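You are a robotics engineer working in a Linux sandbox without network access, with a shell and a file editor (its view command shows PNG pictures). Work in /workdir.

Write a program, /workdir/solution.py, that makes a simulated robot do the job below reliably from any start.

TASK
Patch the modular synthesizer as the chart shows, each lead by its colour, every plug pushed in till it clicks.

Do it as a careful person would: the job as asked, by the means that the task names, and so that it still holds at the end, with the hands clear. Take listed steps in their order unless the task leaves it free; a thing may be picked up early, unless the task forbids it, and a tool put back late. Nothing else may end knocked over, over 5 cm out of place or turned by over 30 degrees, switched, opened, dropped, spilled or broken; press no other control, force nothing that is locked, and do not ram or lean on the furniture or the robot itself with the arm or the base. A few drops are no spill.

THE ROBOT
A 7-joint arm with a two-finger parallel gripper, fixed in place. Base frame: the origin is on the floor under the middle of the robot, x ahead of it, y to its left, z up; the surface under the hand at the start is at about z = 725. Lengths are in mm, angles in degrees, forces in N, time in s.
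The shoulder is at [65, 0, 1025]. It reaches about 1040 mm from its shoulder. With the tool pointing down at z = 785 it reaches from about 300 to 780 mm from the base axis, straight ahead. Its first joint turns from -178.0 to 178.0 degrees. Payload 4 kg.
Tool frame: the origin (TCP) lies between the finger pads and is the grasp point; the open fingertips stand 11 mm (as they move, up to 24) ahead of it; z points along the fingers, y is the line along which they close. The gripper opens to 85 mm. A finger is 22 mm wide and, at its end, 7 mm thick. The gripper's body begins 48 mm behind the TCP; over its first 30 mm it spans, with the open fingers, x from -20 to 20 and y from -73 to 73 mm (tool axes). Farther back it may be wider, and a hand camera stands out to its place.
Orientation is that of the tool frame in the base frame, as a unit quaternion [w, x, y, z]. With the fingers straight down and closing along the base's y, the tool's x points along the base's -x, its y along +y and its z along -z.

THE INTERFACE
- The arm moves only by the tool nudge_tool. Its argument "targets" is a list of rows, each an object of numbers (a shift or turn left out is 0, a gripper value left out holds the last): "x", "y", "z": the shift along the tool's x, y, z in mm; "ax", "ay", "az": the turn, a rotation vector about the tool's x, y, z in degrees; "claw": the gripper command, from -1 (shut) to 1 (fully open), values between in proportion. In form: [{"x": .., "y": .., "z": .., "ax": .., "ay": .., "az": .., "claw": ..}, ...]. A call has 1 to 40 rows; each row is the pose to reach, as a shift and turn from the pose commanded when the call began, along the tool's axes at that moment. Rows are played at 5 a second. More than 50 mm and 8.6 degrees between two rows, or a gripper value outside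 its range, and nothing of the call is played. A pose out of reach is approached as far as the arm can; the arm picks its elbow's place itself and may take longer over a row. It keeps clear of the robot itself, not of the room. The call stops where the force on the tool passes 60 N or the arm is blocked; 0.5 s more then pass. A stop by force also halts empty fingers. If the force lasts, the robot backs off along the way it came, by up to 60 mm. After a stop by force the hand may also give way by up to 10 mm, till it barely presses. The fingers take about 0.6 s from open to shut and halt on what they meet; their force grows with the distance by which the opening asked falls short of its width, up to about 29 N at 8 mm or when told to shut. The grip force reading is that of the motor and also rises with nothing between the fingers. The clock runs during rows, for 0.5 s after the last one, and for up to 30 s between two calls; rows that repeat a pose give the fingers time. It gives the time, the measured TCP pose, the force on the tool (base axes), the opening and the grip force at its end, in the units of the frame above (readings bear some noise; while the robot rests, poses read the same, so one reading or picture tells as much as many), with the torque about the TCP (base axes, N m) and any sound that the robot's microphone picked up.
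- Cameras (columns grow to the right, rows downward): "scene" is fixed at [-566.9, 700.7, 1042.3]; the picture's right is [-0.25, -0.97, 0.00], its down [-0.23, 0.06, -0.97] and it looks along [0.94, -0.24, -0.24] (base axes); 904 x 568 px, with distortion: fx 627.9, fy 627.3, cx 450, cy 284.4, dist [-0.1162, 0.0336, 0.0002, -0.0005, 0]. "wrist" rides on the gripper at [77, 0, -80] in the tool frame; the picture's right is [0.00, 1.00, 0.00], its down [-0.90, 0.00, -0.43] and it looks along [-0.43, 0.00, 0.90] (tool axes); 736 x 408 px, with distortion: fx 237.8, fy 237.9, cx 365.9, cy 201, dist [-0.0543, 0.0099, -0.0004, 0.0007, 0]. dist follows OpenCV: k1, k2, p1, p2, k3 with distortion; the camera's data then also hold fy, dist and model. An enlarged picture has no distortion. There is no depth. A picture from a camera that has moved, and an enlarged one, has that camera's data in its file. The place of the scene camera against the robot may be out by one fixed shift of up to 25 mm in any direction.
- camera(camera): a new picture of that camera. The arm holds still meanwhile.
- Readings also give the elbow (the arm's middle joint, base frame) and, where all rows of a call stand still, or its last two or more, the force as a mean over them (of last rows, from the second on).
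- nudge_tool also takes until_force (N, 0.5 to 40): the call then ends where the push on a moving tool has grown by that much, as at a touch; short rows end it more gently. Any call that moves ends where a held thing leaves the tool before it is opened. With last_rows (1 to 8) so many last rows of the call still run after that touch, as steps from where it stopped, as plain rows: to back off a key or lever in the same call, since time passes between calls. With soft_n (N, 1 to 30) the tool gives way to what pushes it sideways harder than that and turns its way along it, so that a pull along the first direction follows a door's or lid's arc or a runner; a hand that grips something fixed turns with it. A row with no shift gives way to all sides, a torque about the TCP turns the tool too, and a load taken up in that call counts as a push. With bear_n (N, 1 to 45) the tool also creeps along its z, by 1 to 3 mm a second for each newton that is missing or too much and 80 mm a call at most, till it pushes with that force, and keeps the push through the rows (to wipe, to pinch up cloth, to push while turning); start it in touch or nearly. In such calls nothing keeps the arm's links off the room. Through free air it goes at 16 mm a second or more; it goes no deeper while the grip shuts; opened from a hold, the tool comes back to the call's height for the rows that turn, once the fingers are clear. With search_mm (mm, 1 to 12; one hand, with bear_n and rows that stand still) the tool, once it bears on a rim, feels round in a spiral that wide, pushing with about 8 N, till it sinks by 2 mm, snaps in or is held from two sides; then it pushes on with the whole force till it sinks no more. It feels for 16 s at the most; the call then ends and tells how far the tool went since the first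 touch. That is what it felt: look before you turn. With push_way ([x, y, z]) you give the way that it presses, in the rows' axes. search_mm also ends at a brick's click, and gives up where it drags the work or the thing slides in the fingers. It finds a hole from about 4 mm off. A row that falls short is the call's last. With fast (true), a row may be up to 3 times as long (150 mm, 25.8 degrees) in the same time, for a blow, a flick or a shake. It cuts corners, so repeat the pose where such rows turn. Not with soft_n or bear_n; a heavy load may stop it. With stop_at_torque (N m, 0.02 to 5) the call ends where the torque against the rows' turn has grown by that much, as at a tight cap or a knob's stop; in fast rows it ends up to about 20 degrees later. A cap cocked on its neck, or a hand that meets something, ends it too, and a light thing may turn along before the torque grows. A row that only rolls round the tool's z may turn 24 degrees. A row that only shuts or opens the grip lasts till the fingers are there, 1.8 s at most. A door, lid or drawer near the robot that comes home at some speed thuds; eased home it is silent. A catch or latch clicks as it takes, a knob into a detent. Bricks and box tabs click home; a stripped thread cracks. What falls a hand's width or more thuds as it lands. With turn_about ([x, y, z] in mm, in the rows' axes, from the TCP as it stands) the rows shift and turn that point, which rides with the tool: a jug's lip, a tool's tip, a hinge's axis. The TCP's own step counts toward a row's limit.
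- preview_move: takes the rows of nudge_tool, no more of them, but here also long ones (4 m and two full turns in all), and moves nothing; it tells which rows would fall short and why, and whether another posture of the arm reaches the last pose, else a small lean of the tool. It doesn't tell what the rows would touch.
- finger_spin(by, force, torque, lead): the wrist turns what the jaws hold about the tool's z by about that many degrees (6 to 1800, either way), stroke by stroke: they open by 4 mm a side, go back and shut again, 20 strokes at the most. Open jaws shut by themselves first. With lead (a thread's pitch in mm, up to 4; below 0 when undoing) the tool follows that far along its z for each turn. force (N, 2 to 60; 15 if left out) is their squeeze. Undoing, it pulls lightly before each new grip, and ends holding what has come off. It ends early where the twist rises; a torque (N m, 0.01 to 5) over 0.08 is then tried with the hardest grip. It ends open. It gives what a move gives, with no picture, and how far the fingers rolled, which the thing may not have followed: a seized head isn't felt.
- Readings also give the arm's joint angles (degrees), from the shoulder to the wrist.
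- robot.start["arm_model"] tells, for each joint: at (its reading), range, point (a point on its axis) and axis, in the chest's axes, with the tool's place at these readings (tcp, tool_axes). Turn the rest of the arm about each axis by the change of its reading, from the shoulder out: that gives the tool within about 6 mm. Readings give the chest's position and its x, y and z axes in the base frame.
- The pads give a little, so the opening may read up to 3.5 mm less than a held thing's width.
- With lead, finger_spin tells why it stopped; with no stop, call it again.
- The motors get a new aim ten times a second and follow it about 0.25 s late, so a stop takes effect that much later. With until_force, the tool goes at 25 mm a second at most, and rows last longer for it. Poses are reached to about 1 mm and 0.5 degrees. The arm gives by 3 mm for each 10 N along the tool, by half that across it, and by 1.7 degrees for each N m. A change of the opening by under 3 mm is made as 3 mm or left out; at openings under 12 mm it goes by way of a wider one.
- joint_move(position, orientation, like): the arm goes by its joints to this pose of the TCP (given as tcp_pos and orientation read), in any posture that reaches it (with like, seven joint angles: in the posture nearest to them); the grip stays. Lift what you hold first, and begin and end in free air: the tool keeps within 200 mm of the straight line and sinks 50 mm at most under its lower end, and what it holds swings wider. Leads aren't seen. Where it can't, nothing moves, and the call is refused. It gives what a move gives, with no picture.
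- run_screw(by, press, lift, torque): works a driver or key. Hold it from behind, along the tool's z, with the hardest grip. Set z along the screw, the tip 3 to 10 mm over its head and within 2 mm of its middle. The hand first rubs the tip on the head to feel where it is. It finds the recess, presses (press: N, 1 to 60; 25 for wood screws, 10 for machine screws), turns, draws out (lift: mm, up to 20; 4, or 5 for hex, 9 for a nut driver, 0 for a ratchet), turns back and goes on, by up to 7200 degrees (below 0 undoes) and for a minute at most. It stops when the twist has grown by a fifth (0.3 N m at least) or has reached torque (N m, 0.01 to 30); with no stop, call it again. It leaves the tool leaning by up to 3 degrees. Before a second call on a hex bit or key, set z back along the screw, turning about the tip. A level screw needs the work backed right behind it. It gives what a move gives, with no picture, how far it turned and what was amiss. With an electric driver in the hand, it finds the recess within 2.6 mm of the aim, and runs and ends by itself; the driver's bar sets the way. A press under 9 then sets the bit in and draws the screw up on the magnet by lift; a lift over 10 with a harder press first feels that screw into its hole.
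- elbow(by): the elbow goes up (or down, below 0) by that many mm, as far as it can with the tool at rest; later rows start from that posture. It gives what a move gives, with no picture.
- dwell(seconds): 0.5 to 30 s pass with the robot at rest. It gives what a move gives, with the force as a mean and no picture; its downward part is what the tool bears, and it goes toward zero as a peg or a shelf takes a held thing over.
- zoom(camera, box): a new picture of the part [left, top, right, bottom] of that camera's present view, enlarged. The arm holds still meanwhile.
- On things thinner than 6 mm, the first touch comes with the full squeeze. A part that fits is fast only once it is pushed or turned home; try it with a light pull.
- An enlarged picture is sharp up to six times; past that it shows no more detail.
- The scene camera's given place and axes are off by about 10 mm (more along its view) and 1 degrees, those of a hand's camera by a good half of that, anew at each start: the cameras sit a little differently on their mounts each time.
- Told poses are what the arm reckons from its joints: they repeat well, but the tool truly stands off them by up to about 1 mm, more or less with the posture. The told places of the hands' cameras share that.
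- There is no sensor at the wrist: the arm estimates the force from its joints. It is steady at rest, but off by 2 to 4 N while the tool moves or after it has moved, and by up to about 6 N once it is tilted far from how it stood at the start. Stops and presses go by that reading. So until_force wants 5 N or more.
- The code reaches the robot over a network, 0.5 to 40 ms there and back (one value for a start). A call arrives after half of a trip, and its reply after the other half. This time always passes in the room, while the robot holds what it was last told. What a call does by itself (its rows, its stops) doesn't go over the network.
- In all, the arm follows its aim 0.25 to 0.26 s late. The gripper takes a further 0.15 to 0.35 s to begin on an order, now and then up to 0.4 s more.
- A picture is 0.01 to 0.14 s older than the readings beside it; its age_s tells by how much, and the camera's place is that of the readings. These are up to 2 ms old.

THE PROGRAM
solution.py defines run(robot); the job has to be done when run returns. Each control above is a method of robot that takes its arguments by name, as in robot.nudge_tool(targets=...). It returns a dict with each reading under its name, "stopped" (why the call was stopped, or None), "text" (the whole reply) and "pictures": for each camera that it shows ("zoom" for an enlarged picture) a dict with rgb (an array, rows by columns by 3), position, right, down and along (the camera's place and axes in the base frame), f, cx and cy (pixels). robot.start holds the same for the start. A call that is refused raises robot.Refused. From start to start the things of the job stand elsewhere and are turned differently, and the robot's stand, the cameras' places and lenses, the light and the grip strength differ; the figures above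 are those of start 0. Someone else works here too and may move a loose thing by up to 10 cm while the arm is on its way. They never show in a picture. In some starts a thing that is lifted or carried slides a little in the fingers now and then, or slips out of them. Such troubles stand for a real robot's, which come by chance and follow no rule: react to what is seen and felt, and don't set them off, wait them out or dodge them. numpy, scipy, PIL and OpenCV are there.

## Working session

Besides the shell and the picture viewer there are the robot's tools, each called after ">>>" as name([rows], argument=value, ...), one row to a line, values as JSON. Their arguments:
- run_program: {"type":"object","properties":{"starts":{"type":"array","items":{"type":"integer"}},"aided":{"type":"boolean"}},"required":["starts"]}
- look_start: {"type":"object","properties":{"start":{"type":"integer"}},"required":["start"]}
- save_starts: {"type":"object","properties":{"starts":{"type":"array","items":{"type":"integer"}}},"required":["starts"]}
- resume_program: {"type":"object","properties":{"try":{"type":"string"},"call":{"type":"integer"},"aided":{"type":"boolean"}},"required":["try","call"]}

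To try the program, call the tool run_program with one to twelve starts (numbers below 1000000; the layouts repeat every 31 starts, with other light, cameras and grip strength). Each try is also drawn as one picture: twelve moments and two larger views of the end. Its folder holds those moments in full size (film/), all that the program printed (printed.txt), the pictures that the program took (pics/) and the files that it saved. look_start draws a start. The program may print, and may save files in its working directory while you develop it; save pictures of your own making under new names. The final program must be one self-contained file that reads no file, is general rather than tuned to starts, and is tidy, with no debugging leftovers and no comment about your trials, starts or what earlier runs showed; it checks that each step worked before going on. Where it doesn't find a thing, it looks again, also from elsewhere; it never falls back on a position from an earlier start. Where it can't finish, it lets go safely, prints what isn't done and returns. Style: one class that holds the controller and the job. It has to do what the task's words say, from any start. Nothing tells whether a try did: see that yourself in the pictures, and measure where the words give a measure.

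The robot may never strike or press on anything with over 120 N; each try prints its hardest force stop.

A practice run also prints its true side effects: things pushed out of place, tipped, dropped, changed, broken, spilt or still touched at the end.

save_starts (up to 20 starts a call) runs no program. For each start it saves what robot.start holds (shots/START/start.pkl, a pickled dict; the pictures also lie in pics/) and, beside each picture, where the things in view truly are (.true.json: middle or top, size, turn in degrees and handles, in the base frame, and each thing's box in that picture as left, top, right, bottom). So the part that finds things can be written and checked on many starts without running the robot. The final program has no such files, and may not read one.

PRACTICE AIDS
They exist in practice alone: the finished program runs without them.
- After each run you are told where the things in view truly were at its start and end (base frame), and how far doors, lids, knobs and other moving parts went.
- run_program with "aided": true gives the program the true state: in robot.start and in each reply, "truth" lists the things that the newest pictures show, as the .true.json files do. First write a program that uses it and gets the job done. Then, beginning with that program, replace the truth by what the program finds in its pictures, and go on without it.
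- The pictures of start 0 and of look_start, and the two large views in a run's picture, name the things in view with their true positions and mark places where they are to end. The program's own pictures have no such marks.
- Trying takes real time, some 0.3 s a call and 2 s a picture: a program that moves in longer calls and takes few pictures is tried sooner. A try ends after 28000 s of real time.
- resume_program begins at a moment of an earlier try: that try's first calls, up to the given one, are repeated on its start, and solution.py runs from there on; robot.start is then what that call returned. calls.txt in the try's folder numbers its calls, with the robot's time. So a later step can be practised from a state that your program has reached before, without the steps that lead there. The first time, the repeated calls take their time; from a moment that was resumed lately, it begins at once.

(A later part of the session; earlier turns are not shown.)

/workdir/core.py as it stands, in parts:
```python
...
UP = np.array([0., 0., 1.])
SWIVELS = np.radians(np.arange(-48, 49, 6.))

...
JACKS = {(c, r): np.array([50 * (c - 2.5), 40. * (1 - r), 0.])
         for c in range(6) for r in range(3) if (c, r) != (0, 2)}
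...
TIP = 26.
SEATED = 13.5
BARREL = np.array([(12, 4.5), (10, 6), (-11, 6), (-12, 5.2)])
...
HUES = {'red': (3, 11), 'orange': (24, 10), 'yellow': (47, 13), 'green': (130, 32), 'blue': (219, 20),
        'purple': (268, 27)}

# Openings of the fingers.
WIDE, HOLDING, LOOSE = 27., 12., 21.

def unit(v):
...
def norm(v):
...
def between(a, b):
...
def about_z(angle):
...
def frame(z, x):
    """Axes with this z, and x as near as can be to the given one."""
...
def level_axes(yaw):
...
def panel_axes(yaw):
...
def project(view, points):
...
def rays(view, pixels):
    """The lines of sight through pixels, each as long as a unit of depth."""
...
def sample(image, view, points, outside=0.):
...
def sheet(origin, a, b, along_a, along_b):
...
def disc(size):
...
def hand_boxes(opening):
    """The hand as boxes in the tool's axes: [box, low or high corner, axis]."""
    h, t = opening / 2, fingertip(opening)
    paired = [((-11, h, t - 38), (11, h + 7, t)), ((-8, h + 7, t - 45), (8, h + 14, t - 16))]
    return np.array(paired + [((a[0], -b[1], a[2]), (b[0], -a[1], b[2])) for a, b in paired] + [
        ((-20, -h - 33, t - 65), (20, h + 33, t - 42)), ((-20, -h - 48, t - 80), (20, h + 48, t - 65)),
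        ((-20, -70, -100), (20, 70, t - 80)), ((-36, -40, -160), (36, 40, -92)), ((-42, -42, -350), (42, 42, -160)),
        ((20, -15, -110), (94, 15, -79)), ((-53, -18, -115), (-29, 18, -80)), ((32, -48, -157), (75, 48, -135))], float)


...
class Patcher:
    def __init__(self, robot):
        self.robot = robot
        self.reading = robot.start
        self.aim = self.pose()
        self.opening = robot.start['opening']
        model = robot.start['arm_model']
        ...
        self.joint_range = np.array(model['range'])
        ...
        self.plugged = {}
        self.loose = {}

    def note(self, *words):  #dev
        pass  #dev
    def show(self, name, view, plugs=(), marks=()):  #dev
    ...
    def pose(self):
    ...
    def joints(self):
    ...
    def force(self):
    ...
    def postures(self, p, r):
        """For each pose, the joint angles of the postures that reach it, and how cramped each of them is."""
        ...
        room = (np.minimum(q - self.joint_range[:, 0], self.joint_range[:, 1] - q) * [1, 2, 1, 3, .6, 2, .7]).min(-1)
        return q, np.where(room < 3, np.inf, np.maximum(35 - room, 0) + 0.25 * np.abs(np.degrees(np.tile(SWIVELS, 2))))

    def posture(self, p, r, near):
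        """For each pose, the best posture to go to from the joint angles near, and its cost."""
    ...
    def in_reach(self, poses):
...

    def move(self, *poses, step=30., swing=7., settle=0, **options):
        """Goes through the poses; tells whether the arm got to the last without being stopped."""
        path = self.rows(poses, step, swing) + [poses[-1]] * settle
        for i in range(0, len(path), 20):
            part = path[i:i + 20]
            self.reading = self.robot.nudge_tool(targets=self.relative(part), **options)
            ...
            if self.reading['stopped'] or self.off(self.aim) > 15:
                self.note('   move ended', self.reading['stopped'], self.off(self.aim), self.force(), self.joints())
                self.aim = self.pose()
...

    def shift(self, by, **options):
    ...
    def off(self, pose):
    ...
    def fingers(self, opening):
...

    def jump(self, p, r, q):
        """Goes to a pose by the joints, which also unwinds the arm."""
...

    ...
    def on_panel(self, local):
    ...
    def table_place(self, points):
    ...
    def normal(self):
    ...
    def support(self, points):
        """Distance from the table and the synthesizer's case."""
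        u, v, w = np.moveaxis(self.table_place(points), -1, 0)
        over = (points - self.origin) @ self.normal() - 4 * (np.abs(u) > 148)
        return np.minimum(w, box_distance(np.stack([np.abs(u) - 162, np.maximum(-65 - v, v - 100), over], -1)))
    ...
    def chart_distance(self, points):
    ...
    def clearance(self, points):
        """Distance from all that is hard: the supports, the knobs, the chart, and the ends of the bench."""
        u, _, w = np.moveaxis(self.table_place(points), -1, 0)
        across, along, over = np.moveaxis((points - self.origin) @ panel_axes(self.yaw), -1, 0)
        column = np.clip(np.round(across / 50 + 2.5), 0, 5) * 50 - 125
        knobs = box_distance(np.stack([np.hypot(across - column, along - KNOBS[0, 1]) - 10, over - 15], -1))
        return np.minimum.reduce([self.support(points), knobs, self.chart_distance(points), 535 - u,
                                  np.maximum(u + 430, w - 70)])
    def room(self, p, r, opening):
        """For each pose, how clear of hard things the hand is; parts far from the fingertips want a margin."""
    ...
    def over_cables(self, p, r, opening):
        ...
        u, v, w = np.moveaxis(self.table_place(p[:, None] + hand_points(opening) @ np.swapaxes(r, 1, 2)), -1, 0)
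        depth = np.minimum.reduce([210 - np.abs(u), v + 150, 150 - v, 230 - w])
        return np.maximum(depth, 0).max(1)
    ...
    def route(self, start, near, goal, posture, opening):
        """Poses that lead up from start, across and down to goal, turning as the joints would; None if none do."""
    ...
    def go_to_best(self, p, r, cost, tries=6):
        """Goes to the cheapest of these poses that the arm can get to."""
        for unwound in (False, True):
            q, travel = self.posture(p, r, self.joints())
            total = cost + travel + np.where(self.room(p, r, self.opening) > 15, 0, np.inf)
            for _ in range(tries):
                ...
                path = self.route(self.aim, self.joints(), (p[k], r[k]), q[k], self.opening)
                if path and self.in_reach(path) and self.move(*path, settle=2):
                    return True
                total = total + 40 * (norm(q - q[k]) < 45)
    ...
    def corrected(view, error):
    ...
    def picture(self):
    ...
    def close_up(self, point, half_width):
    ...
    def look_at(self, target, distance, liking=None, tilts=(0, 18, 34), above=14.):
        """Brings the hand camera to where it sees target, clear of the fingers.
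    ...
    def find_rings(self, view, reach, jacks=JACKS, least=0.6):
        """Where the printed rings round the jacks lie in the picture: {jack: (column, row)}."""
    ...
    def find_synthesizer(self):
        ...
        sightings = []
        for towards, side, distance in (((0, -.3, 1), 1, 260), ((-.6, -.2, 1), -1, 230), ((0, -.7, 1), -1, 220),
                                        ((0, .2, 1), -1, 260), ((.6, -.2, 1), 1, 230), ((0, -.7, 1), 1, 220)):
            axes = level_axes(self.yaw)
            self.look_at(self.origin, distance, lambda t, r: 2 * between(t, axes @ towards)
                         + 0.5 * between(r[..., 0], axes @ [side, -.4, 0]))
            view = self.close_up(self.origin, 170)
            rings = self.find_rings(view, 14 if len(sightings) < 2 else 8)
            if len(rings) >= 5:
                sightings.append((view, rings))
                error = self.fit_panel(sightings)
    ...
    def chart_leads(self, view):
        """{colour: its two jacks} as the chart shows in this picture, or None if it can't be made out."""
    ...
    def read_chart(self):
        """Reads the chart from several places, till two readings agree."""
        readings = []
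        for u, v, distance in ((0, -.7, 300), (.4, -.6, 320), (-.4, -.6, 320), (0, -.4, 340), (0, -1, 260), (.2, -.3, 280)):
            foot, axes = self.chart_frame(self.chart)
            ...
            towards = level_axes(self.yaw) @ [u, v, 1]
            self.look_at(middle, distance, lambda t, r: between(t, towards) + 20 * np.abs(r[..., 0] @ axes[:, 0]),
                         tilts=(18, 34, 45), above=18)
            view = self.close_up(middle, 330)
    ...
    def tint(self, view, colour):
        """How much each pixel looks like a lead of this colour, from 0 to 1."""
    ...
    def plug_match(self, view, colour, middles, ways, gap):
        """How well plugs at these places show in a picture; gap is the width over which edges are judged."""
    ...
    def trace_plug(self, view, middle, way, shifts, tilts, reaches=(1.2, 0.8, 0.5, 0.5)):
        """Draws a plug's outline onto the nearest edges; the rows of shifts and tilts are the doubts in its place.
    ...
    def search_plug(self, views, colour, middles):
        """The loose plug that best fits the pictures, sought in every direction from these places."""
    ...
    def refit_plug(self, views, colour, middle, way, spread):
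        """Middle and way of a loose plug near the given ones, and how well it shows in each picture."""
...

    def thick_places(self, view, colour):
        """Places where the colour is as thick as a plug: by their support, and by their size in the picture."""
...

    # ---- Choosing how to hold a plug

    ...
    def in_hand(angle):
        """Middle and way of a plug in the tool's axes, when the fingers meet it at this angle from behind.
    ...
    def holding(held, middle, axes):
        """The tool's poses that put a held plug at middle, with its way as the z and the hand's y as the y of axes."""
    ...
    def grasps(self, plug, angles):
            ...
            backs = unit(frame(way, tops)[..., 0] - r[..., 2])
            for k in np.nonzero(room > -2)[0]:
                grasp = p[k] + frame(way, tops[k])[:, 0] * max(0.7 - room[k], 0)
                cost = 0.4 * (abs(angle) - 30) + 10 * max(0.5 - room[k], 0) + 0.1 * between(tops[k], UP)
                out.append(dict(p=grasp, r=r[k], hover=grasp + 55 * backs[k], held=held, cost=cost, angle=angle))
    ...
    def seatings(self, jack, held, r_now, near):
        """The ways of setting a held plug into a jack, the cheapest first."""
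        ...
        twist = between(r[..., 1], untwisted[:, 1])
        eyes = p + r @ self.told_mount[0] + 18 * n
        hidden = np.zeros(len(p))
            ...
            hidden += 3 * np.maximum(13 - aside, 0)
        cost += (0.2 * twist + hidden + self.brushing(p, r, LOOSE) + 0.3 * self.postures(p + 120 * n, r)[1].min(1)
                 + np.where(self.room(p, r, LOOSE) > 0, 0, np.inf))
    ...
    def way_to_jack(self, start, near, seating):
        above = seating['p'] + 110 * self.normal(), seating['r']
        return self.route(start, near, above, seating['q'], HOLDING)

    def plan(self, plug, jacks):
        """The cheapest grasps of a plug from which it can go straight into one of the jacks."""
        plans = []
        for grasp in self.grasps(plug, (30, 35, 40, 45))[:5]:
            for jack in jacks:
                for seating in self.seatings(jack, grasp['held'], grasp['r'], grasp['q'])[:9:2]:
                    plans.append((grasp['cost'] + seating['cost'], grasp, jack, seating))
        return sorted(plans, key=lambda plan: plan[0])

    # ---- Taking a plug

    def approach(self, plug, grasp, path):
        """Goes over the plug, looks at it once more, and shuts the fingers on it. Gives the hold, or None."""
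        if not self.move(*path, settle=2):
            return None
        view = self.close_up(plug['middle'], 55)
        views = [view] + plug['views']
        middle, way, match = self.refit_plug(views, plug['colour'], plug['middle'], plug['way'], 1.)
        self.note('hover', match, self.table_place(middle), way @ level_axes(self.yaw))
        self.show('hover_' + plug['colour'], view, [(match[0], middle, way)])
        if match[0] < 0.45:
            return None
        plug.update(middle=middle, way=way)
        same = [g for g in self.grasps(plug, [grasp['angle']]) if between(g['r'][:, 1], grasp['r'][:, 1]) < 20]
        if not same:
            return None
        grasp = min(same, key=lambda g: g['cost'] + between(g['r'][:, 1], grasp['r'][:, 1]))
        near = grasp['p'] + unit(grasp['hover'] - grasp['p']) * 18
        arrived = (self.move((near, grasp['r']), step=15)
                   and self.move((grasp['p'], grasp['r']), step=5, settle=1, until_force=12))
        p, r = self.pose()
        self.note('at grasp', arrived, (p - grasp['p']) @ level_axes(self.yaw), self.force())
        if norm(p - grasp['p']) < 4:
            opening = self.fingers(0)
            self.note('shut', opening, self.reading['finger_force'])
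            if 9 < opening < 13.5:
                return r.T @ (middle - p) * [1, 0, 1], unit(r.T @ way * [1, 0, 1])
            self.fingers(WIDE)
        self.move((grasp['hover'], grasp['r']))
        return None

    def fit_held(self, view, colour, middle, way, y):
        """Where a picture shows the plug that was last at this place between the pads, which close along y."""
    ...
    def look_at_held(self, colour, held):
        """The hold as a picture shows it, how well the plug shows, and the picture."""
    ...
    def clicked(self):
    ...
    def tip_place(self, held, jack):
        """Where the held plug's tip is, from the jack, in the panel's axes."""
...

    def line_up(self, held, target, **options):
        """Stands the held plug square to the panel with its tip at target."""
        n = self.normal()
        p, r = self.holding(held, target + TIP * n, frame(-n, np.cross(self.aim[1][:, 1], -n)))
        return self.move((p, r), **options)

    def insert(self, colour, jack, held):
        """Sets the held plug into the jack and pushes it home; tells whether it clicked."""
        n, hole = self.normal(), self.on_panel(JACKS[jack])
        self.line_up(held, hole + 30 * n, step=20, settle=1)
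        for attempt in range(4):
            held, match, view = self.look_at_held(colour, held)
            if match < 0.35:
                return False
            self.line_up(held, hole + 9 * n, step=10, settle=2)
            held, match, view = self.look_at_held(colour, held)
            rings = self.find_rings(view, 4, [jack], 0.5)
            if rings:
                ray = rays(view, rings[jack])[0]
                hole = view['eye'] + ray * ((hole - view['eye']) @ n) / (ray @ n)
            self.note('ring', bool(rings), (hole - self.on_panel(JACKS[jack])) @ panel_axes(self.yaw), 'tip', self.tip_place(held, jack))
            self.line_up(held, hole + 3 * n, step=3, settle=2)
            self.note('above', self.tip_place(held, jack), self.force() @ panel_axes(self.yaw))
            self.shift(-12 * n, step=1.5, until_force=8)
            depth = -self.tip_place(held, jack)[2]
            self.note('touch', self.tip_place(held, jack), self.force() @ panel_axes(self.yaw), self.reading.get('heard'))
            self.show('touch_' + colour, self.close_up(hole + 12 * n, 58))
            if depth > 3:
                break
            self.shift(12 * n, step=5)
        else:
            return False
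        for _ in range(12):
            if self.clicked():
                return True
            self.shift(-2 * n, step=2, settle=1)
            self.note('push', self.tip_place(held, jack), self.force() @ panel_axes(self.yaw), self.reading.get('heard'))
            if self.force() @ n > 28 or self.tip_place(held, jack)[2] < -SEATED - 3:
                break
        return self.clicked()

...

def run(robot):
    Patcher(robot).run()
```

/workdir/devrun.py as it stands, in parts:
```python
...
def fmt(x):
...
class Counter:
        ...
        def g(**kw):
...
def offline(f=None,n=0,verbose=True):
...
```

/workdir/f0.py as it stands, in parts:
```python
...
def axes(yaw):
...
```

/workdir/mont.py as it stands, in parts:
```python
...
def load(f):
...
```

View /workdir/v/a.png

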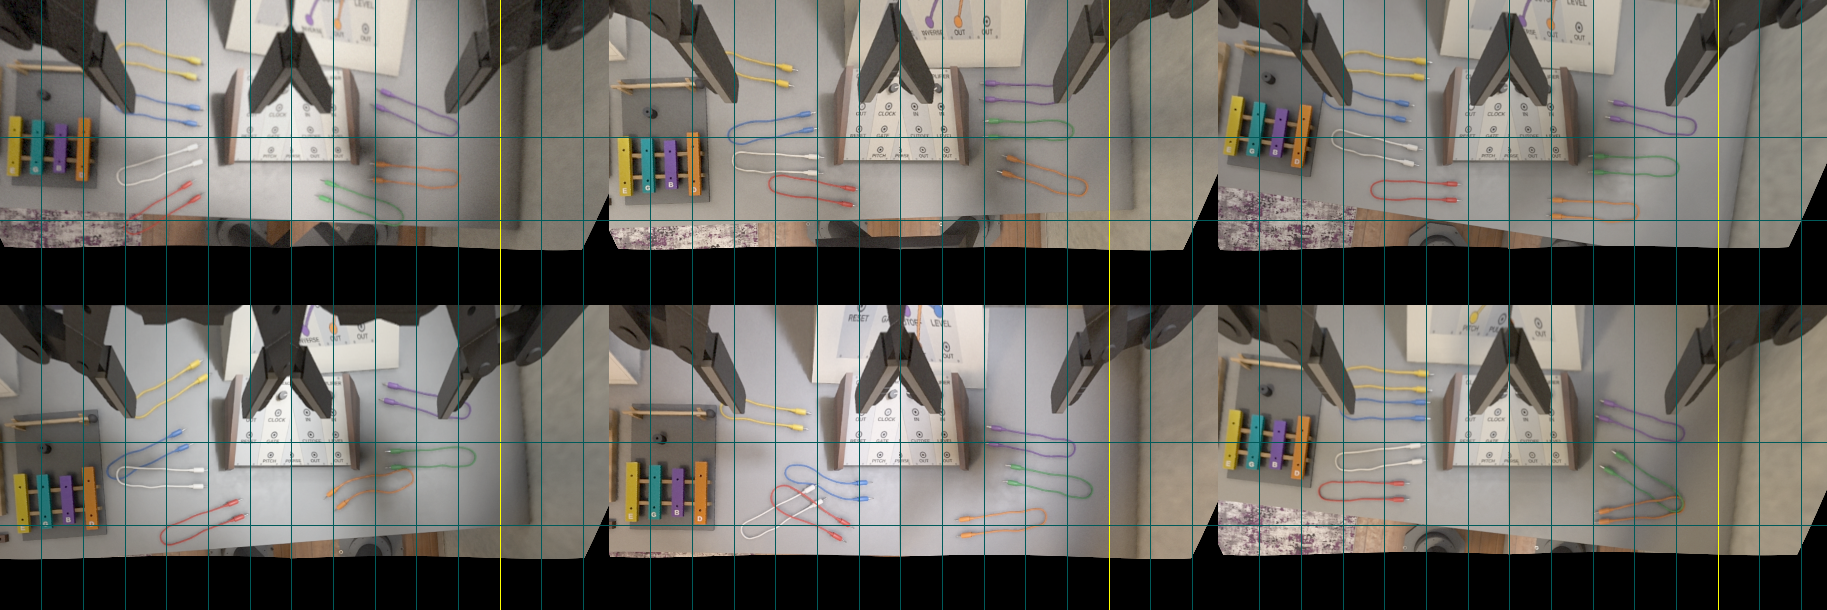

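```bash
cd /workdir && python - <<'E'
s=open('core.py').read()
def rep(a,b,n=1):
    global s
    assert s.count(a)>=1,a
    s=s.replace(a,b)
def cut(a,b,new):
    global s
    i=s.index(a); j=s.index(b,i) if b else len(s); s=s[:i]+new+s[j:]
rep("SWIVELS = np.radians(np.arange(-48, 49, 6.))","SWIVELS = np.radians(np.arange(-36, 37, 6.))")
rep("WIDE, HOLDING, LOOSE = 27., 12., 21.","OPEN, HOLDING = 22., 12.")
s=s.replace('WIDE','OPEN').replace('LOOSE','OPEN')
rep("SEATED = 13.5","SEATED, DETENT = 14., 7.5")
rep("((-42, -42, -350), (42, 42, -160)),","((-36, -36, -335), (36, 36, -160)),")
rep("np.maximum(35 - room, 0) + 0.25 * np.abs(np.degrees(np.tile(SWIVELS, 2))))","""np.maximum(30 - room, 0) + 0.05 * np.abs(q[..., [4, 6]]).sum(-1)
                           + 0.3 * np.abs(np.degrees(np.tile(SWIVELS, 2))))""")
rep("step=30., swing=7., settle=0","step=40., swing=8., settle=0")
rep("range(0, len(path), 20)","range(0, len(path), 21)"); rep("path[i:i + 20]","path[i:i + 21]")
rep("self.note('   move ended', self.reading['stopped'],","self.note('   move ended', str(self.reading['stopped'])[:90],")
rep("535 - u,","548 - u - 0.12 * np.abs(v),"); rep("u, _, w = np.moveaxis(self.table_place(points), -1, 0)\n        across, along, over","u, v, w = np.moveaxis(self.table_place(points), -1, 0)\n        across, along, over")
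rep("230 - w])","170 - w])")
rep('''    def jump(self''','''    def raise_elbow(self):
        """Swings the elbow back to the top, if it has drifted to one side."""
        p, r = self.pose()
        line = unit(p - self.links[2] * r[:, 2] - self.shoulder)
        elbow = np.array(self.reading['elbow']) - self.shoulder
        if between(np.cross(line, elbow), np.cross(line, UP)) > 28:
            before, t = self.joints(), self.reading['t']  #dev
            try:
                self.reading = self.robot.elbow(by=300.)
            except self.robot.Refused:
                pass
            self.note('elbow', before, self.joints(), self.reading['t'] - t, self.off(self.aim))

    def jump(self''')
rep('''        for unwound in (False, True):
            q, travel''','''        for unwound in (False, True):
            self.raise_elbow()
            q, travel''')
rep('''                if path and self.in_reach(path) and self.move(*path, settle=2):
''','''                if path and self.in_reach(path) and self.move(*path, settle=1):
                    self.note('went', q[k], self.joints(), self.reading['t'])
''')
cut("        for towards, side, distance in","            view = self.close_up(self.origin, 170)",'''        axes = level_axes(self.yaw)
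        first = np.sign(self.aim[1][:, 0] @ axes[:, 0])
        for towards, side, distance in (((0, -.3, 1), 1, 260), ((.6, -.2, 1), 1, 220), ((0, -.7, 1), 1, 220),
                                        ((0, -.3, 1), -1, 260), ((-.6, -.2, 1), -1, 220)):
            self.look_at(self.origin, distance, lambda t, r: between(t, axes @ (towards * np.array([first, 1, 1])))
                         + 0.7 * between(r[..., 0], axes @ [side * first, 0.1, 0]))
''')
rep("between(t, towards) + 20 * np.abs(r[..., 0] @ axes[:, 0]),\n                         tilts=(18, 34, 45), above=18)","between(t, towards), tilts=(18, 34, 45), above=17)")
rep("((0, -.7, 300), (.4, -.6, 320), (-.4, -.6, 320), (0, -.4, 340), (0, -1, 260), (.2, -.3, 280))","((0, -.7, 370), (-.3, -.6, 400), (.3, -.6, 400), (0, -.4, 340), (0, -1, 300), (0, -.3, 430))")
cut("    def thick_places","    # ---- Choosing how",'''    def hand_mask(self, view):
        """1 where the picture isn't covered by the fingers."""
        p, r = self.pose()
        mask = np.ones(view['rgb'].shape[:2], np.uint8)
        for low, high in hand_boxes(self.opening)[:7] + [[-2], [2]]:
            corners = np.stack(np.meshgrid(*zip(low, high)), -1).reshape(-1, 3)
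            pixels = np.clip(project(view, p + corners @ r.T), -5000, 5000).astype(np.int32)
            cv2.fillConvexPoly(mask, cv2.convexHull(pixels), 0)
        return mask

    def thick_places(self, view, colour):
        """Where the colour is as thick as a plug: (likeness, place if resting, place by its size), likeliest first."""
        thick = cv2.distanceTransform(np.uint8(self.tint(view, colour) > 0.5) * self.hand_mask(view), cv2.DIST_L2, 5)
        thick = cv2.GaussianBlur(thick, (0, 0), 0.4 + view['f'] / 600)
        scale = view['f'] / max(self.table_place(view['eye'])[2], 80)
        j, i = np.nonzero((thick == cv2.dilate(thick, disc(int(8 * scale) | 1))) & (thick > 1.5))
        if not len(i):
            return []
        order = np.argsort(-thick[j, i])[:400]
        sight, size = rays(view, np.column_stack([i, j])[order]), thick[j, i][order] / view['f']
        depth = np.full(len(sight), 40.)
        for _ in range(25):
            points = view['eye'] + depth[:, None] * sight
            depth += (np.minimum(self.support(points), self.chart_distance(points) + 4) - 6) / norm(sight)
        u, v, _ = self.table_place(points).T
        likely = (size * depth > 3.3) & (size * depth < 12) & (np.abs(u) < 440) & (np.abs(v) < 330)
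        likely &= self.chart_distance(points) > 3
        for jack in (jack for jack, c in self.plugged.items() if c == colour):
            likely &= norm(np.cross(self.on_panel(JACKS[jack] + 12 * UP) - view['eye'], unit(sight))) > 12
        tilt, around = (a.ravel() for a in np.meshgrid([0, -0.7, 0.7], np.arange(24) * np.pi / 12))
        ways = np.tile(np.column_stack([np.cos(tilt) * np.cos(around), np.cos(tilt) * np.sin(around), np.sin(tilt)]), (3, 1))
        slides = np.repeat([-5, 0, 5], len(tilt))[:, None] * ways
        places = []
        for k in np.nonzero(likely)[0][:60]:
            match = self.plug_match(view, colour, points[k] + slides, ways, 2.)
            places.append((match.max(), points[k] + slides[match.argmax()],
                           view['eye'] + sight[k] * min(depth[k], 6 / size[k])))
        places.sort(key=lambda place: -place[0])
        return [a for k, a in enumerate(places) if a[0] > 0.28 and all(norm(a[1] - b[1]) > 18 for b in places[:k])]

    def laid_flat(self, view, colour, middle, way):
        """The plug as it would lie flat on the table along the same lines of sight, and how well that fits."""
        ends = np.array([middle + 15 * way, middle - 15 * way]) - view['eye']
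        ends = view['eye'] + ends * (self.on_table([0, 0, 6]) - view['eye'])[2] / ends[:, 2:]
        middle, way = ends.mean(0), unit(ends[0] - ends[1])
        side = np.cross(UP, way)
        middle, way, share = self.trace_plug(view, middle, way, [1.5 * way, side, 0.5 * UP], [0.04 * side])
        return middle, way, np.sqrt(share * max(self.plug_match(view, colour, middle[None], way[None], 0.7)[0], 0))

    def examine(self, colour, point):
        """Looks closely at a place; gives the plug of this colour that shows there, or None."""
        view = self.close_up(point, 75)
        for _, resting, by_size in self.thick_places(view, colour)[:3]:
            if norm(np.cross(resting - view['eye'], unit(point - view['eye']))) < 22:
                middle, way, (match,) = self.search_plug([view], colour, np.array([resting, by_size]))
                lying = self.laid_flat(view, colour, middle, way)
                flat = lying[2] > max(match - 0.04, 0.6) and self.support(lying[0]) > 4
                if flat:
                    middle, way, match = lying
                self.show('examine_' + colour, view, [(match, middle, way)])
                if match > 0.5:
                    return dict(colour=colour, middle=middle, way=way, match=match, flat=flat, views=[view])
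        return None

    def survey(self):
        """Takes a wide picture and notes where loose plugs seem to be."""
        self.overview = self.picture()
        for colour in self.patch:
            new = [place[:2] for place in self.thick_places(self.overview, colour)]
            old = [(0.9 * like, place) for like, place in self.loose.get(colour, [])
                   if all(norm(place - other) > 25 for _, other in new)]
            self.loose[colour] = sorted(new + old, key=lambda hint: -hint[0])[:4]

    def plugs_in_sight(self, colour):
        self.survey()
        places = self.thick_places(self.overview, colour)[:5]
        self.show('survey_' + colour, self.overview, marks=[place[1] for place in places])
        found = []
        for _, resting, _ in places:
            if len(found) + list(self.plugged.values()).count(colour) < 2:
                plug = self.examine(colour, resting)
                if plug and all(norm(plug['middle'] - other['middle']) > 11 for other in found):
                    found.append(plug)
        self.note('in sight', colour, [p[0] for p in places], [(p['match'], p['flat'], self.table_place(p['middle']), p['way'] @ level_axes(self.yaw)) for p in found])
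        return found

    def confirm(self, plug):
        """Looks at a plug from a second side, and places it by both pictures."""
        first = plug['views'][0]
        ray = unit(first['eye'] - plug['middle'])
        if not self.look_at(plug['middle'], 250, lambda t, r: 3 * np.maximum(28 - between(t, ray), 0)
                            + 30 * np.abs(t @ plug['way'])):
            return False
        view = self.close_up(plug['middle'], 80)
        along = plug['middle'] + np.arange(-24, 61, 3.)[:, None] * ray
        thick = cv2.distanceTransform(np.uint8(self.tint(view, plug['colour']) > 0.5), cv2.DIST_L2, 5)
        likely = sample(thick, view, along) * (self.support(along) > 2)
        views = [view, first]
        middle, way, match = self.search_plug(views, plug['colour'], np.array([plug['middle'], along[likely.argmax()]]))
        self.note('confirm', match, self.table_place(middle), way @ level_axes(self.yaw))
        self.show('confirm_' + plug['colour'], view, [(match[0], middle, way)])
        plug.update(middle=middle, way=way, match=match.min(), views=views)
        return match.min() > 0.45

    def find_plugs(self, colour):
        """Yields lists of the loose plugs of a colour, as seen from one place after another."""
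        hints = [place for like, place in self.loose.get(colour, [])[:2] if like > 0.4]
        if len(hints) == 2 and norm(hints[0] - hints[1]) < 150:
            hints = [np.mean(hints, 0)]
        stations = [self.on_table([u, v, 20]) for u, v in ((0, -110), (-230, 0), (230, 0), (-190, -160), (190, -160),
                                                           (0, 30), (-250, 130), (250, 130))]
        last = hints[0] if hints else self.origin
        for place in hints + sorted(stations, key=lambda station: norm(station - last)):
            if self.look_at(place, 310):
                yield self.plugs_in_sight(colour)

    def clutter(self, view, points, colours):
        """How much of leads of these colours a picture shows at each point."""
        on_table = self.support(points) > self.table_place(points)[..., 2] - 1
        return np.max([sample(self.tint(view, c), view, points) * (on_table if c == 'white' else 1) for c in colours], 0)

    def covered(self, plug):
        """How far other leads lie over a plug or where the fingertips would come down beside it, from 0 to 1."""
        way, side = plug['way'], unit(np.cross(plug['way'], UP + 1e-3))
        others = [c for c in self.patch if c != plug['colour']]
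        beside = sheet(plug['middle'] - 3 * UP, way, side, np.arange(-13., 3), np.r_[-17:-7, 8:18])
        over = sheet(plug['middle'] + 4 * UP, way, side, np.arange(-20., 13), np.arange(-3., 4))
        return min(1, 4 * sum(self.clutter(plug['views'][0], grid, others).mean() for grid in (beside, over)))

''')
rep("        self.loose = {}\n","        self.loose = {}\n        self.overview = None\n")
rep("cost = 0.4 * (abs(angle) - 30) + 10 * max(0.5 - room[k], 0) + 0.1 * between(tops[k], UP)","cost = 10 * max(0.5 - room[k], 0) + 0.1 * between(tops[k], UP)")
rep("for k in np.nonzero(room > -2)[0]:","for k in np.nonzero(room > -2.5)[0]:")
rep("grasp = p[k] + frame(way, tops[k])[:, 0] * max(0.7 - room[k], 0)","grasp = p[k] + frame(way, tops[k])[:, 0] * max(0.8 - room[k], 0)")
cut("        eyes = p + r @ self.told_mount[0]","        cost += (0.2 * twist",'''        tip = self.on_panel(JACKS[jack]) + 10 * n
        sight = unit(p + r @ self.told_mount[0] + (10 + SEATED) * n - tip)[:, None]
        hidden = 5 * np.maximum(6 - self.clearance(tip + sight * np.arange(15, 130, 6)[:, None]).min(1), 0)
        for other in self.plugged:
            mast = self.on_panel(JACKS[other] + np.arange(5, 60, 6)[:, None] * UP) - tip
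            aside = norm(mast - sight * np.maximum(np.sum(mast * sight, -1, keepdims=True), 0)).min(1)
            hidden += 3 * np.maximum(12 - aside, 0)
''')
rep("self.postures(p + 120 * n, r)","self.postures(p + 100 * n, r)"); rep("seating['p'] + 110 * self.normal()","seating['p'] + 95 * self.normal()")
cut("    def plan(self","    # ---- Taking",'''    def plan(self, plug, jacks):
        """The cheapest grasps of a plug from which it can go straight into one of the jacks."""
        grasps = [(g['cost'] + STEEPNESS[g['angle']], g) for g in self.grasps(plug, STEEPNESS)]
        plans = []
        for cost, grasp in sorted(grasps, key=lambda pair: pair[0])[:4]:
            for jack in jacks:
                far = 0.1 * norm(self.on_panel(JACKS[jack]) - plug['middle'])
                plans += [(cost + far + seating['cost'], grasp, jack, seating)
                          for seating in self.seatings(jack, grasp['held'], grasp['r'], grasp['q'])[:7:3]]
        return sorted(plans, key=lambda plan: plan[0])

    def resting_places(self, colour, held, start, near):
        """Tool poses and postures that lay a held plug on the table where it is easy to take again, the best first."""
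        middle, way = start[0] + start[1] @ held[0], start[1] @ held[1]
        u, v, heading = (a.ravel() for a in np.meshgrid(np.arange(-320, 321, 32.), np.arange(-155, 120, 27.),
                                                        np.arange(24) * np.pi / 12))
        middles = self.on_table(np.column_stack([u, v, 0 * u + 7]))
        ways = np.column_stack([np.cos(heading), np.sin(heading), 0 * u])
        cost = 0.15 * norm(middles - middle) + 0.2 * between(ways, way)
        for jack in (jack for jack, c in self.plugged.items() if c == colour):
            cost += np.maximum(norm(middles - 60 * ways - self.on_panel(JACKS[jack] + 50 * UP)) - 210, 0)
        body = middles[:, None] + np.array([-45, -30, -15, 0, 15, 30])[:, None] * ways[:, None]
        cost[self.clearance(body + 20 * UP).min(1) < 24] = np.inf
        best = np.argsort(cost)[:900]
        middles, ways, cost = middles[best], ways[best], cost[best]
        beside = (middles[:, None, None] + np.arange(-20, 21, 4)[:, None] * ways[:, None, None]
                  + np.arange(-20, 21, 4)[:, None, None] * np.cross(ways, UP)[:, None, None])
        others = [c for c in self.patch if c != colour]
        cost += 200 * self.clutter(self.overview, beside - 4 * UP, others).mean((1, 2))
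        for swung in (-0.3, 0.3):
            p, r = self.holding(self.in_hand(33), middles, frame(ways @ about_z(swung), UP))
            cost += 0.4 * self.postures(p, r)[1].min(1) + 10 * np.maximum(0.5 - self.room(p, r, OPEN), 0)
        up = np.sign((start[1] @ np.cross(held[1], [0, 1, 0]))[2] * -1) * UP
        p, r = self.holding(held, middles, frame(ways, up))
        p[:, 2] += np.clip(1 - self.room(p, r, OPEN), 0, 6)
        q, reach = self.posture(p, r, near)
        cost += reach + np.where(self.room(p, r, OPEN) > 0, 0, np.inf)
        return [(cost[k], p[k], r[k], q[k]) for k in np.argsort(cost)[:40:4] if np.isfinite(cost[k])]

''')
rep("# Openings of the fingers.","""# What it costs to take a plug at these angles from behind: the steeper, the lower the hand leans over the panel.
STEEPNESS = {30: 0, 35: 4, 40: 14, 45: 28}
# Openings of the fingers.""")
cut("    def approach","    def fit_held",'''    def take(self, plug, grasp, path):
        """Goes over the plug, looks at it once more, and lifts it. Gives the hold, or None."""
        colour = plug['colour']
        if not self.move(*path, settle=1):
            return None
        view = self.close_up(plug['middle'], 55)
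        middle, way, match = self.refit_plug([view] + plug['views'], colour, plug['middle'], plug['way'], 1.)
        lying = self.laid_flat(view, colour, middle, way)
        if norm(lying[0] - middle) < 2 and between(lying[1], way) < 5:
            middle, way = lying[:2]
        self.note('hover', match, lying[2], self.table_place(middle), way @ level_axes(self.yaw), self.joints())
        self.show('hover_' + colour, view, [(match[0], middle, way)])
        if match[0] < 0.45:
            return None
        plug.update(middle=middle, way=way)
        same = [g for g in self.grasps(plug, [grasp['angle']]) if between(g['r'][:, 1], grasp['r'][:, 1]) < 20]
        if not same:
            return None
        grasp = min(same, key=lambda g: g['cost'] + between(g['r'][:, 1], grasp['r'][:, 1]))
        near = grasp['p'] + unit(grasp['hover'] - grasp['p']) * 14
        if self.move((near, grasp['r']), step=18):
            self.move((grasp['p'], grasp['r']), step=5, settle=1, until_force=12)
        p, r = self.pose()
        self.note('at grasp', (p - grasp['p']) @ level_axes(self.yaw), self.force())
        if norm(p - grasp['p']) < 4:
            opening = self.fingers(0)
            self.note('shut', opening, self.reading['finger_force'])
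            if 9 < opening < 13.5:
                self.shift(50 * UP, step=18, settle=1)
                held = r.T @ (middle - p) * [1, 0, 1], unit(r.T @ way * [1, 0, 1])
                return self.look_at_held(colour, held)[0]
            self.fingers(OPEN)
        self.move((grasp['hover'], grasp['r']))
        return None

    def holds(self):
        return 9 < self.reading['opening'] < 13.5

    def set_down(self, colour, held):
        """Lays the held plug on the table where it is easy to take again."""
        for cost, p, r, q in self.resting_places(colour, held, self.aim, self.joints()):
            behind = p + 35 * UP - 25 * r @ held[1], r
            path = self.route(self.aim, self.joints(), behind, q, HOLDING)
            if path and self.in_reach(path + [(p, r)]):
                self.note('set down', cost, self.table_place(p), r @ held[1] @ level_axes(self.yaw))
                if self.move(*path, (p + 12 * UP, r), step=25, swing=7):
                    self.move((p, r), step=5, settle=1, until_force=10)
                break
        p, r = self.pose()
        self.loose[colour] = [(1., p + r @ held[0])]
        self.fingers(OPEN)
        self.shift(50 * unit(UP - r[:, 2]), step=20)

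    def turn_round(self, plug):
        """Takes a plug that lies awkwardly from above and lays it down anew; tells whether it was tried."""
        options = [(g['cost'] + 0.2 * abs(abs(g['angle']) - 75), g) for g in self.grasps(plug, (45, 60, 75, 90, -75, -60))]
        options = sorted(options, key=lambda pair: pair[0])[:5]
        options = [(cost + min([place[0] for place in self.resting_places(plug['colour'], g['held'], (g['p'], g['r']), g['q'])],
                               default=np.inf), g) for cost, g in options]
        for cost, grasp in sorted(options, key=lambda pair: pair[0]):
            there = self.route(self.aim, self.joints(), (grasp['hover'], grasp['r']), grasp['q'], OPEN)
            if np.isfinite(cost) and there and self.in_reach(there + [(grasp['p'], grasp['r'])]):
                self.note('TURN ROUND', cost, grasp['angle'], grasp['q'])
                held = self.take(plug, grasp, there)
                if held:
                    self.set_down(plug['colour'], held)
                return True
        return False

''')
cut("    def line_up","def run(robot)",'''    def line_up(self, held, target, **options):
        """Stands the held plug square to the panel with its tip at target."""
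        n = self.normal()
        p, r = self.holding(held, target + TIP * n, frame(-n, np.cross(self.aim[1][:, 1], -n)))
        return self.move((p, r), **options)

    def hole_in(self, view, jack):
        """Where a picture shows the jack, on the panel, or None."""
        rings = self.find_rings(view, 3.5, [jack], 0.55)
        return self.onto_panel(view, rays(view, rings[jack])[0]) if rings else None

    def onto_panel(self, view, ray):
        return view['eye'] + ray * ((self.origin - view['eye']) @ self.normal()) / (ray @ self.normal())

    def enter(self, colour, jack, held):
        """Sets the held plug's pin into the jack. Gives the hold, or None if the pin didn't go in."""
        n, hole = self.normal(), self.on_panel(JACKS[jack])
        aim = np.zeros(3)
        self.line_up(held, hole + 12 * n, step=18, settle=1)
        for lengthwise, sideways in ((1.5, 0), (-3, 0), (1.5, 1.5), (0, -3), (0, 0)):
            if not self.holds():
                return None
            held, match, view = self.look_at_held(colour, held)
            if between(held[1], UP) > 52 or held[0][2] + TIP * held[1][2] < 36:
                return None
            seen = self.hole_in(view, jack)
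            if seen is not None and not aim.any():
                aim = 0.7 * (seen - hole)
            if norm((self.tip_place(held, jack) - aim @ panel_axes(self.yaw))[:2]) > 0.7:
                self.line_up(held, hole + aim + 8 * n, step=4, settle=1)
            self.note('above', self.tip_place(held, jack), seen is not None, aim @ panel_axes(self.yaw), self.force() @ panel_axes(self.yaw))
            self.line_up(held, hole + aim - 9 * n, step=2.5, settle=1, until_force=8)
            self.note('touch', self.tip_place(held, jack), self.force() @ panel_axes(self.yaw), self.reading.get('heard'))
            if self.tip_place(held, jack)[2] < -3:
                return held
            touching, match, view = self.look_at_held(colour, held)
            seen = self.hole_in(view, jack)
            p, r = self.pose()
            tip = p + r @ (touching[0] + TIP * touching[1])
            if seen is not None and match > 0.45 and abs((tip - hole) @ n) < 2.5:
                miss = self.onto_panel(view, tip - view['eye']) - seen
                aim = tip - n * ((tip - hole) @ n) - hole - miss
                self.note('missed by', miss @ panel_axes(self.yaw))
            else:
                aim = aim + lengthwise * np.cross(n, r[:, 1]) + sideways * r[:, 1]
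            held = touching
            self.move((p + 10 * n, r), step=5, settle=1)
        return None

    def push(self, held, jack, most):
        """Pushes the plug on into its jack till it clicks, slides in the fingers, or the force grows too large."""
        n = self.normal()
        for travel in (8, 3, 3, 3, 3, 3):
            self.shift(-travel * n, step=2, settle=1)
            self.note('push', self.tip_place(held, jack), self.force() @ panel_axes(self.yaw), self.reading.get('heard'))
            if self.clicked():
                return True
            if self.force() @ n > most or self.tip_place(held, jack)[2] < -SEATED + 2 * (most < 30):
                break
        return False

    def press_home(self, jack):
        """Shuts the fingers behind the barrel of a plug that stands in its jack, and pushes on its shoulder."""
        n = self.normal()
        middle, way = self.in_hand(30)
        held = middle + 17.5 * way, way
        if self.line_up(held, self.on_panel(JACKS[jack]) - DETENT * n, step=8, settle=1):
            opening = self.fingers(0)
            self.note('on shoulder', opening)
            return 3 < opening < 13.5 and self.push(held, jack, 36)
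        return False

    def release(self):
        self.move(self.pose(), step=3)
        self.fingers(OPEN)

    def withdraw(self):
        z = self.aim[1][:, 2]
        p, r = self.aim[0] - 30 * z, self.aim[1]
        self.move((p, r), (p + 80 * unit(self.normal() - z), r), step=20)

    def insert(self, colour, jack, held):
        """Carries the held plug to the jack and pushes it home; tells whether it clicked."""
        self.raise_elbow()
        for seating in self.seatings(jack, held, self.aim[1], self.joints())[:14:2]:
            onward = self.way_to_jack(self.aim, self.joints(), seating)
            if onward and self.in_reach(onward + [(seating['p'], seating['r'])]):
                self.note('carry', seating['lean'], seating['twist'], seating['cost'], self.joints())
                entered = self.move(*onward, step=25, swing=7) and self.enter(colour, jack, held)
                break
        else:
            entered = None
        if not entered:
            self.note('NOT ENTERED', self.reading['opening'])
            self.shift(UP * np.clip(150 - self.table_place(self.aim[0])[2], 0, 70))
            if self.holds():
                self.set_down(colour, held)
            self.fingers(OPEN)
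            return False
        done = self.push(entered, jack, 22)
        self.release()
        for _ in range(2):
            if not done:
                done = self.press_home(jack)
                self.release()
        self.note('INSERTED' if done else 'FAILED', colour, jack, self.joints(), self.reading['t'])
        if done:
            self.plugged[jack] = colour
        self.withdraw()
        return done

    def plug_in(self, colour, jacks):
        """Takes a loose plug of the colour and puts it into one of the jacks."""
        for plugs in self.find_plugs(colour):
            costs = [min([p[0] for p in self.plan(plug, jacks)] + [150]) + 100 * self.covered(plug) for plug in plugs]
            self.note('costs', costs, [self.covered(plug) for plug in plugs])
            for k in np.argsort(costs):
                plug = plugs[k]
                if not (plug['flat'] or self.confirm(plug)):
                    continue
                self.raise_elbow()
                for cost, grasp, jack, seating in self.plan(plug, jacks)[:10]:
                    hover, lifted = (grasp['hover'], grasp['r']), (grasp['p'] + 50 * UP, grasp['r'])
                    there = self.route(self.aim, self.joints(), hover, grasp['q'], OPEN)
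                    onward = there and self.way_to_jack(lifted, grasp['q'], seating)
                    if onward and self.in_reach(there + [(grasp['p'], grasp['r']), lifted] + onward + [(seating['p'], seating['r'])]):
                        self.note('plan', cost, grasp['angle'], grasp['q'], jack, seating['lean'], seating['twist'], seating['q'])
                        held = self.take(plug, grasp, there)
                        return bool(held) and self.insert(colour, jack, held)
                if self.turn_round(plug):
                    return False
                self.note('NO PLAN')
        return False

    def run(self):
        self.fingers(OPEN)
        if not self.find_synthesizer() or not self.read_chart():
            return
        for u in (240, -240):
            self.look_at(self.on_table([u, -30, 0]), 330)
            self.survey()
        for colour in ('white', 'yellow', 'orange', 'purple', 'blue', 'red', 'green'):
            for _ in range(5):
                jacks = [j for j in self.patch[colour] if j not in self.plugged]
                if jacks and self.reading['t'] < 620:
                    self.note('=====', colour, jacks, self.reading['t'])
                    self.plug_in(colour, jacks)
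                    self.show('scene', None)
        print('plugged', len(self.plugged))


''')
open('core.py','w').write(s)
E
cat > t.py <<'E'
from devrun import *
for s in (2,12,19,0):
  d=pickle.load(open(f'runs/010_start{s}/survey.pkl','rb'))
  c=offline(n=s); c.origin,c.yaw=d['origin'],d['yaw']; c.note=lambda *w:None; c.chart_leads(c.corrected(d['views'][3],d['mount']))
  c.patch={k:0 for k in list(HUES)+['white']}; c.hand_mask=lambda v:1
  for i,cols in ((5,('white','red','yellow')),(9,('green','purple','orange'))):
   v=c.corrected(d['views'][i],d['mount']); c.overview=v
   for col in cols:
    T=c.thick_places(v,col)
    for like,a,b in T[:1]:
        m,w,sc=c.search_plug([v],col,np.array([a,b])); m,w,fl=c.laid_flat(v,col,m,w); plug=dict(middle=m,way=w,colour=col,views=[v]); t1=time.time(); P=c.plan(plug,[(1,1),(3,0)]); t2=time.time()
        G=c.grasps(plug,(75,90,-75)); R=c.resting_places(col,G[0]['held'],(G[0]['p'],G[0]['r']),G[0]['q'])
        print(s,col,fmt([t[0] for t in T]),fmt(c.table_place(m)),fmt(w@level_axes(c.yaw)),fmt([sc[0],fl,c.covered(plug)]),fmt([(p[0],p[1]['angle'],p[3]['lean']) for p in P[:1]]),G[0]['angle'],fmt([R[0][0],c.table_place(R[0][1]),R[0][2]@G[0]['held'][1]@level_axes(c.yaw)]),'%.2f %.2f'%(t2-t1,time.time()-t2))
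E
python t.py
```

```text
2 white (0.67 0.62 0.42 0.36 0.30) [-210.8 -45.7 5.9] [1.00 -0.04 0.00] (0.73 0.68 0.00) ((80.76 30 20.00)) -75 (22.15 [-229.7 -47.2 28.0] [1.00 0.04 -0.00]) 0.13 0.78
2 red (0.76 0.70) [-125.1 -120.8 5.9] [0.98 -0.20 0.00] (0.76 0.76 0.14) ((83.45 30 20.00)) -75 (29.99 [-165.7 -101.2 28.0] [1.00 0.04 -0.00]) 0.08 0.77
2 yellow (0.76 0.71) [-273.3 163.9 5.9] [0.97 -0.22 0.00] (0.68 0.66 0.00) () -75 (35.35 [-229.5 113.3 28.0] [0.96 0.29 -0.00]) 0.02 0.81
2 green (0.69 0.65) [221.8 0.5 5.9] [-1.00 0.01 0.00] (0.69 0.64 0.32) ((103.30 45 180.00)) 90 (35.53 [224.3 -20.4 26.0] [-0.53 0.85 0.00]) 0.05 0.86
2 purple (0.64 0.61) [213.0 89.2 6.0] [-1.00 0.02 0.00] (0.59 0.58 0.46) ((99.30 45 180.00)) 90 (35.13 [256.3 87.6 26.0] [-0.53 0.85 0.00]) 0.06 0.77
2 orange (0.69 0.67 0.47 0.38 0.29) [253.7 -86.5 5.9] [-0.95 0.31 0.00] (0.76 0.76 0.29) () 90 (28.60 [224.3 -74.4 26.0] [-0.53 0.85 0.00]) 0.03 0.90
12 white (0.58 0.57 0.39 0.38 0.37 0.35 0.31) [-226.3 -103.8 5.9] [1.00 -0.02 0.00] (0.65 0.64 0.00) ((84.32 35 20.00)) -75 (20.68 [-229.4 -102.9 28.0] [0.94 0.33 -0.00]) 0.11 0.89
12 red (0.81 0.78) [-129.8 -178.0 6.0] [0.94 0.35 0.00] (0.71 0.71 0.00) ((68.80 30 40.00)) 90 (18.98 [-128.5 -155.2 26.0] [0.94 0.33 0.00]) 0.11 0.79Traceback (most recent call last):
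  File "/workdir/t.py", line 12, in <module>
    G=c.grasps(plug,(75,90,-75)); R=c.resting_places(col,G[0]['held'],(G[0]['p'],G[0]['r']),G[0]['q'])
                                                         ~^^^
IndexError: list index out of range
```

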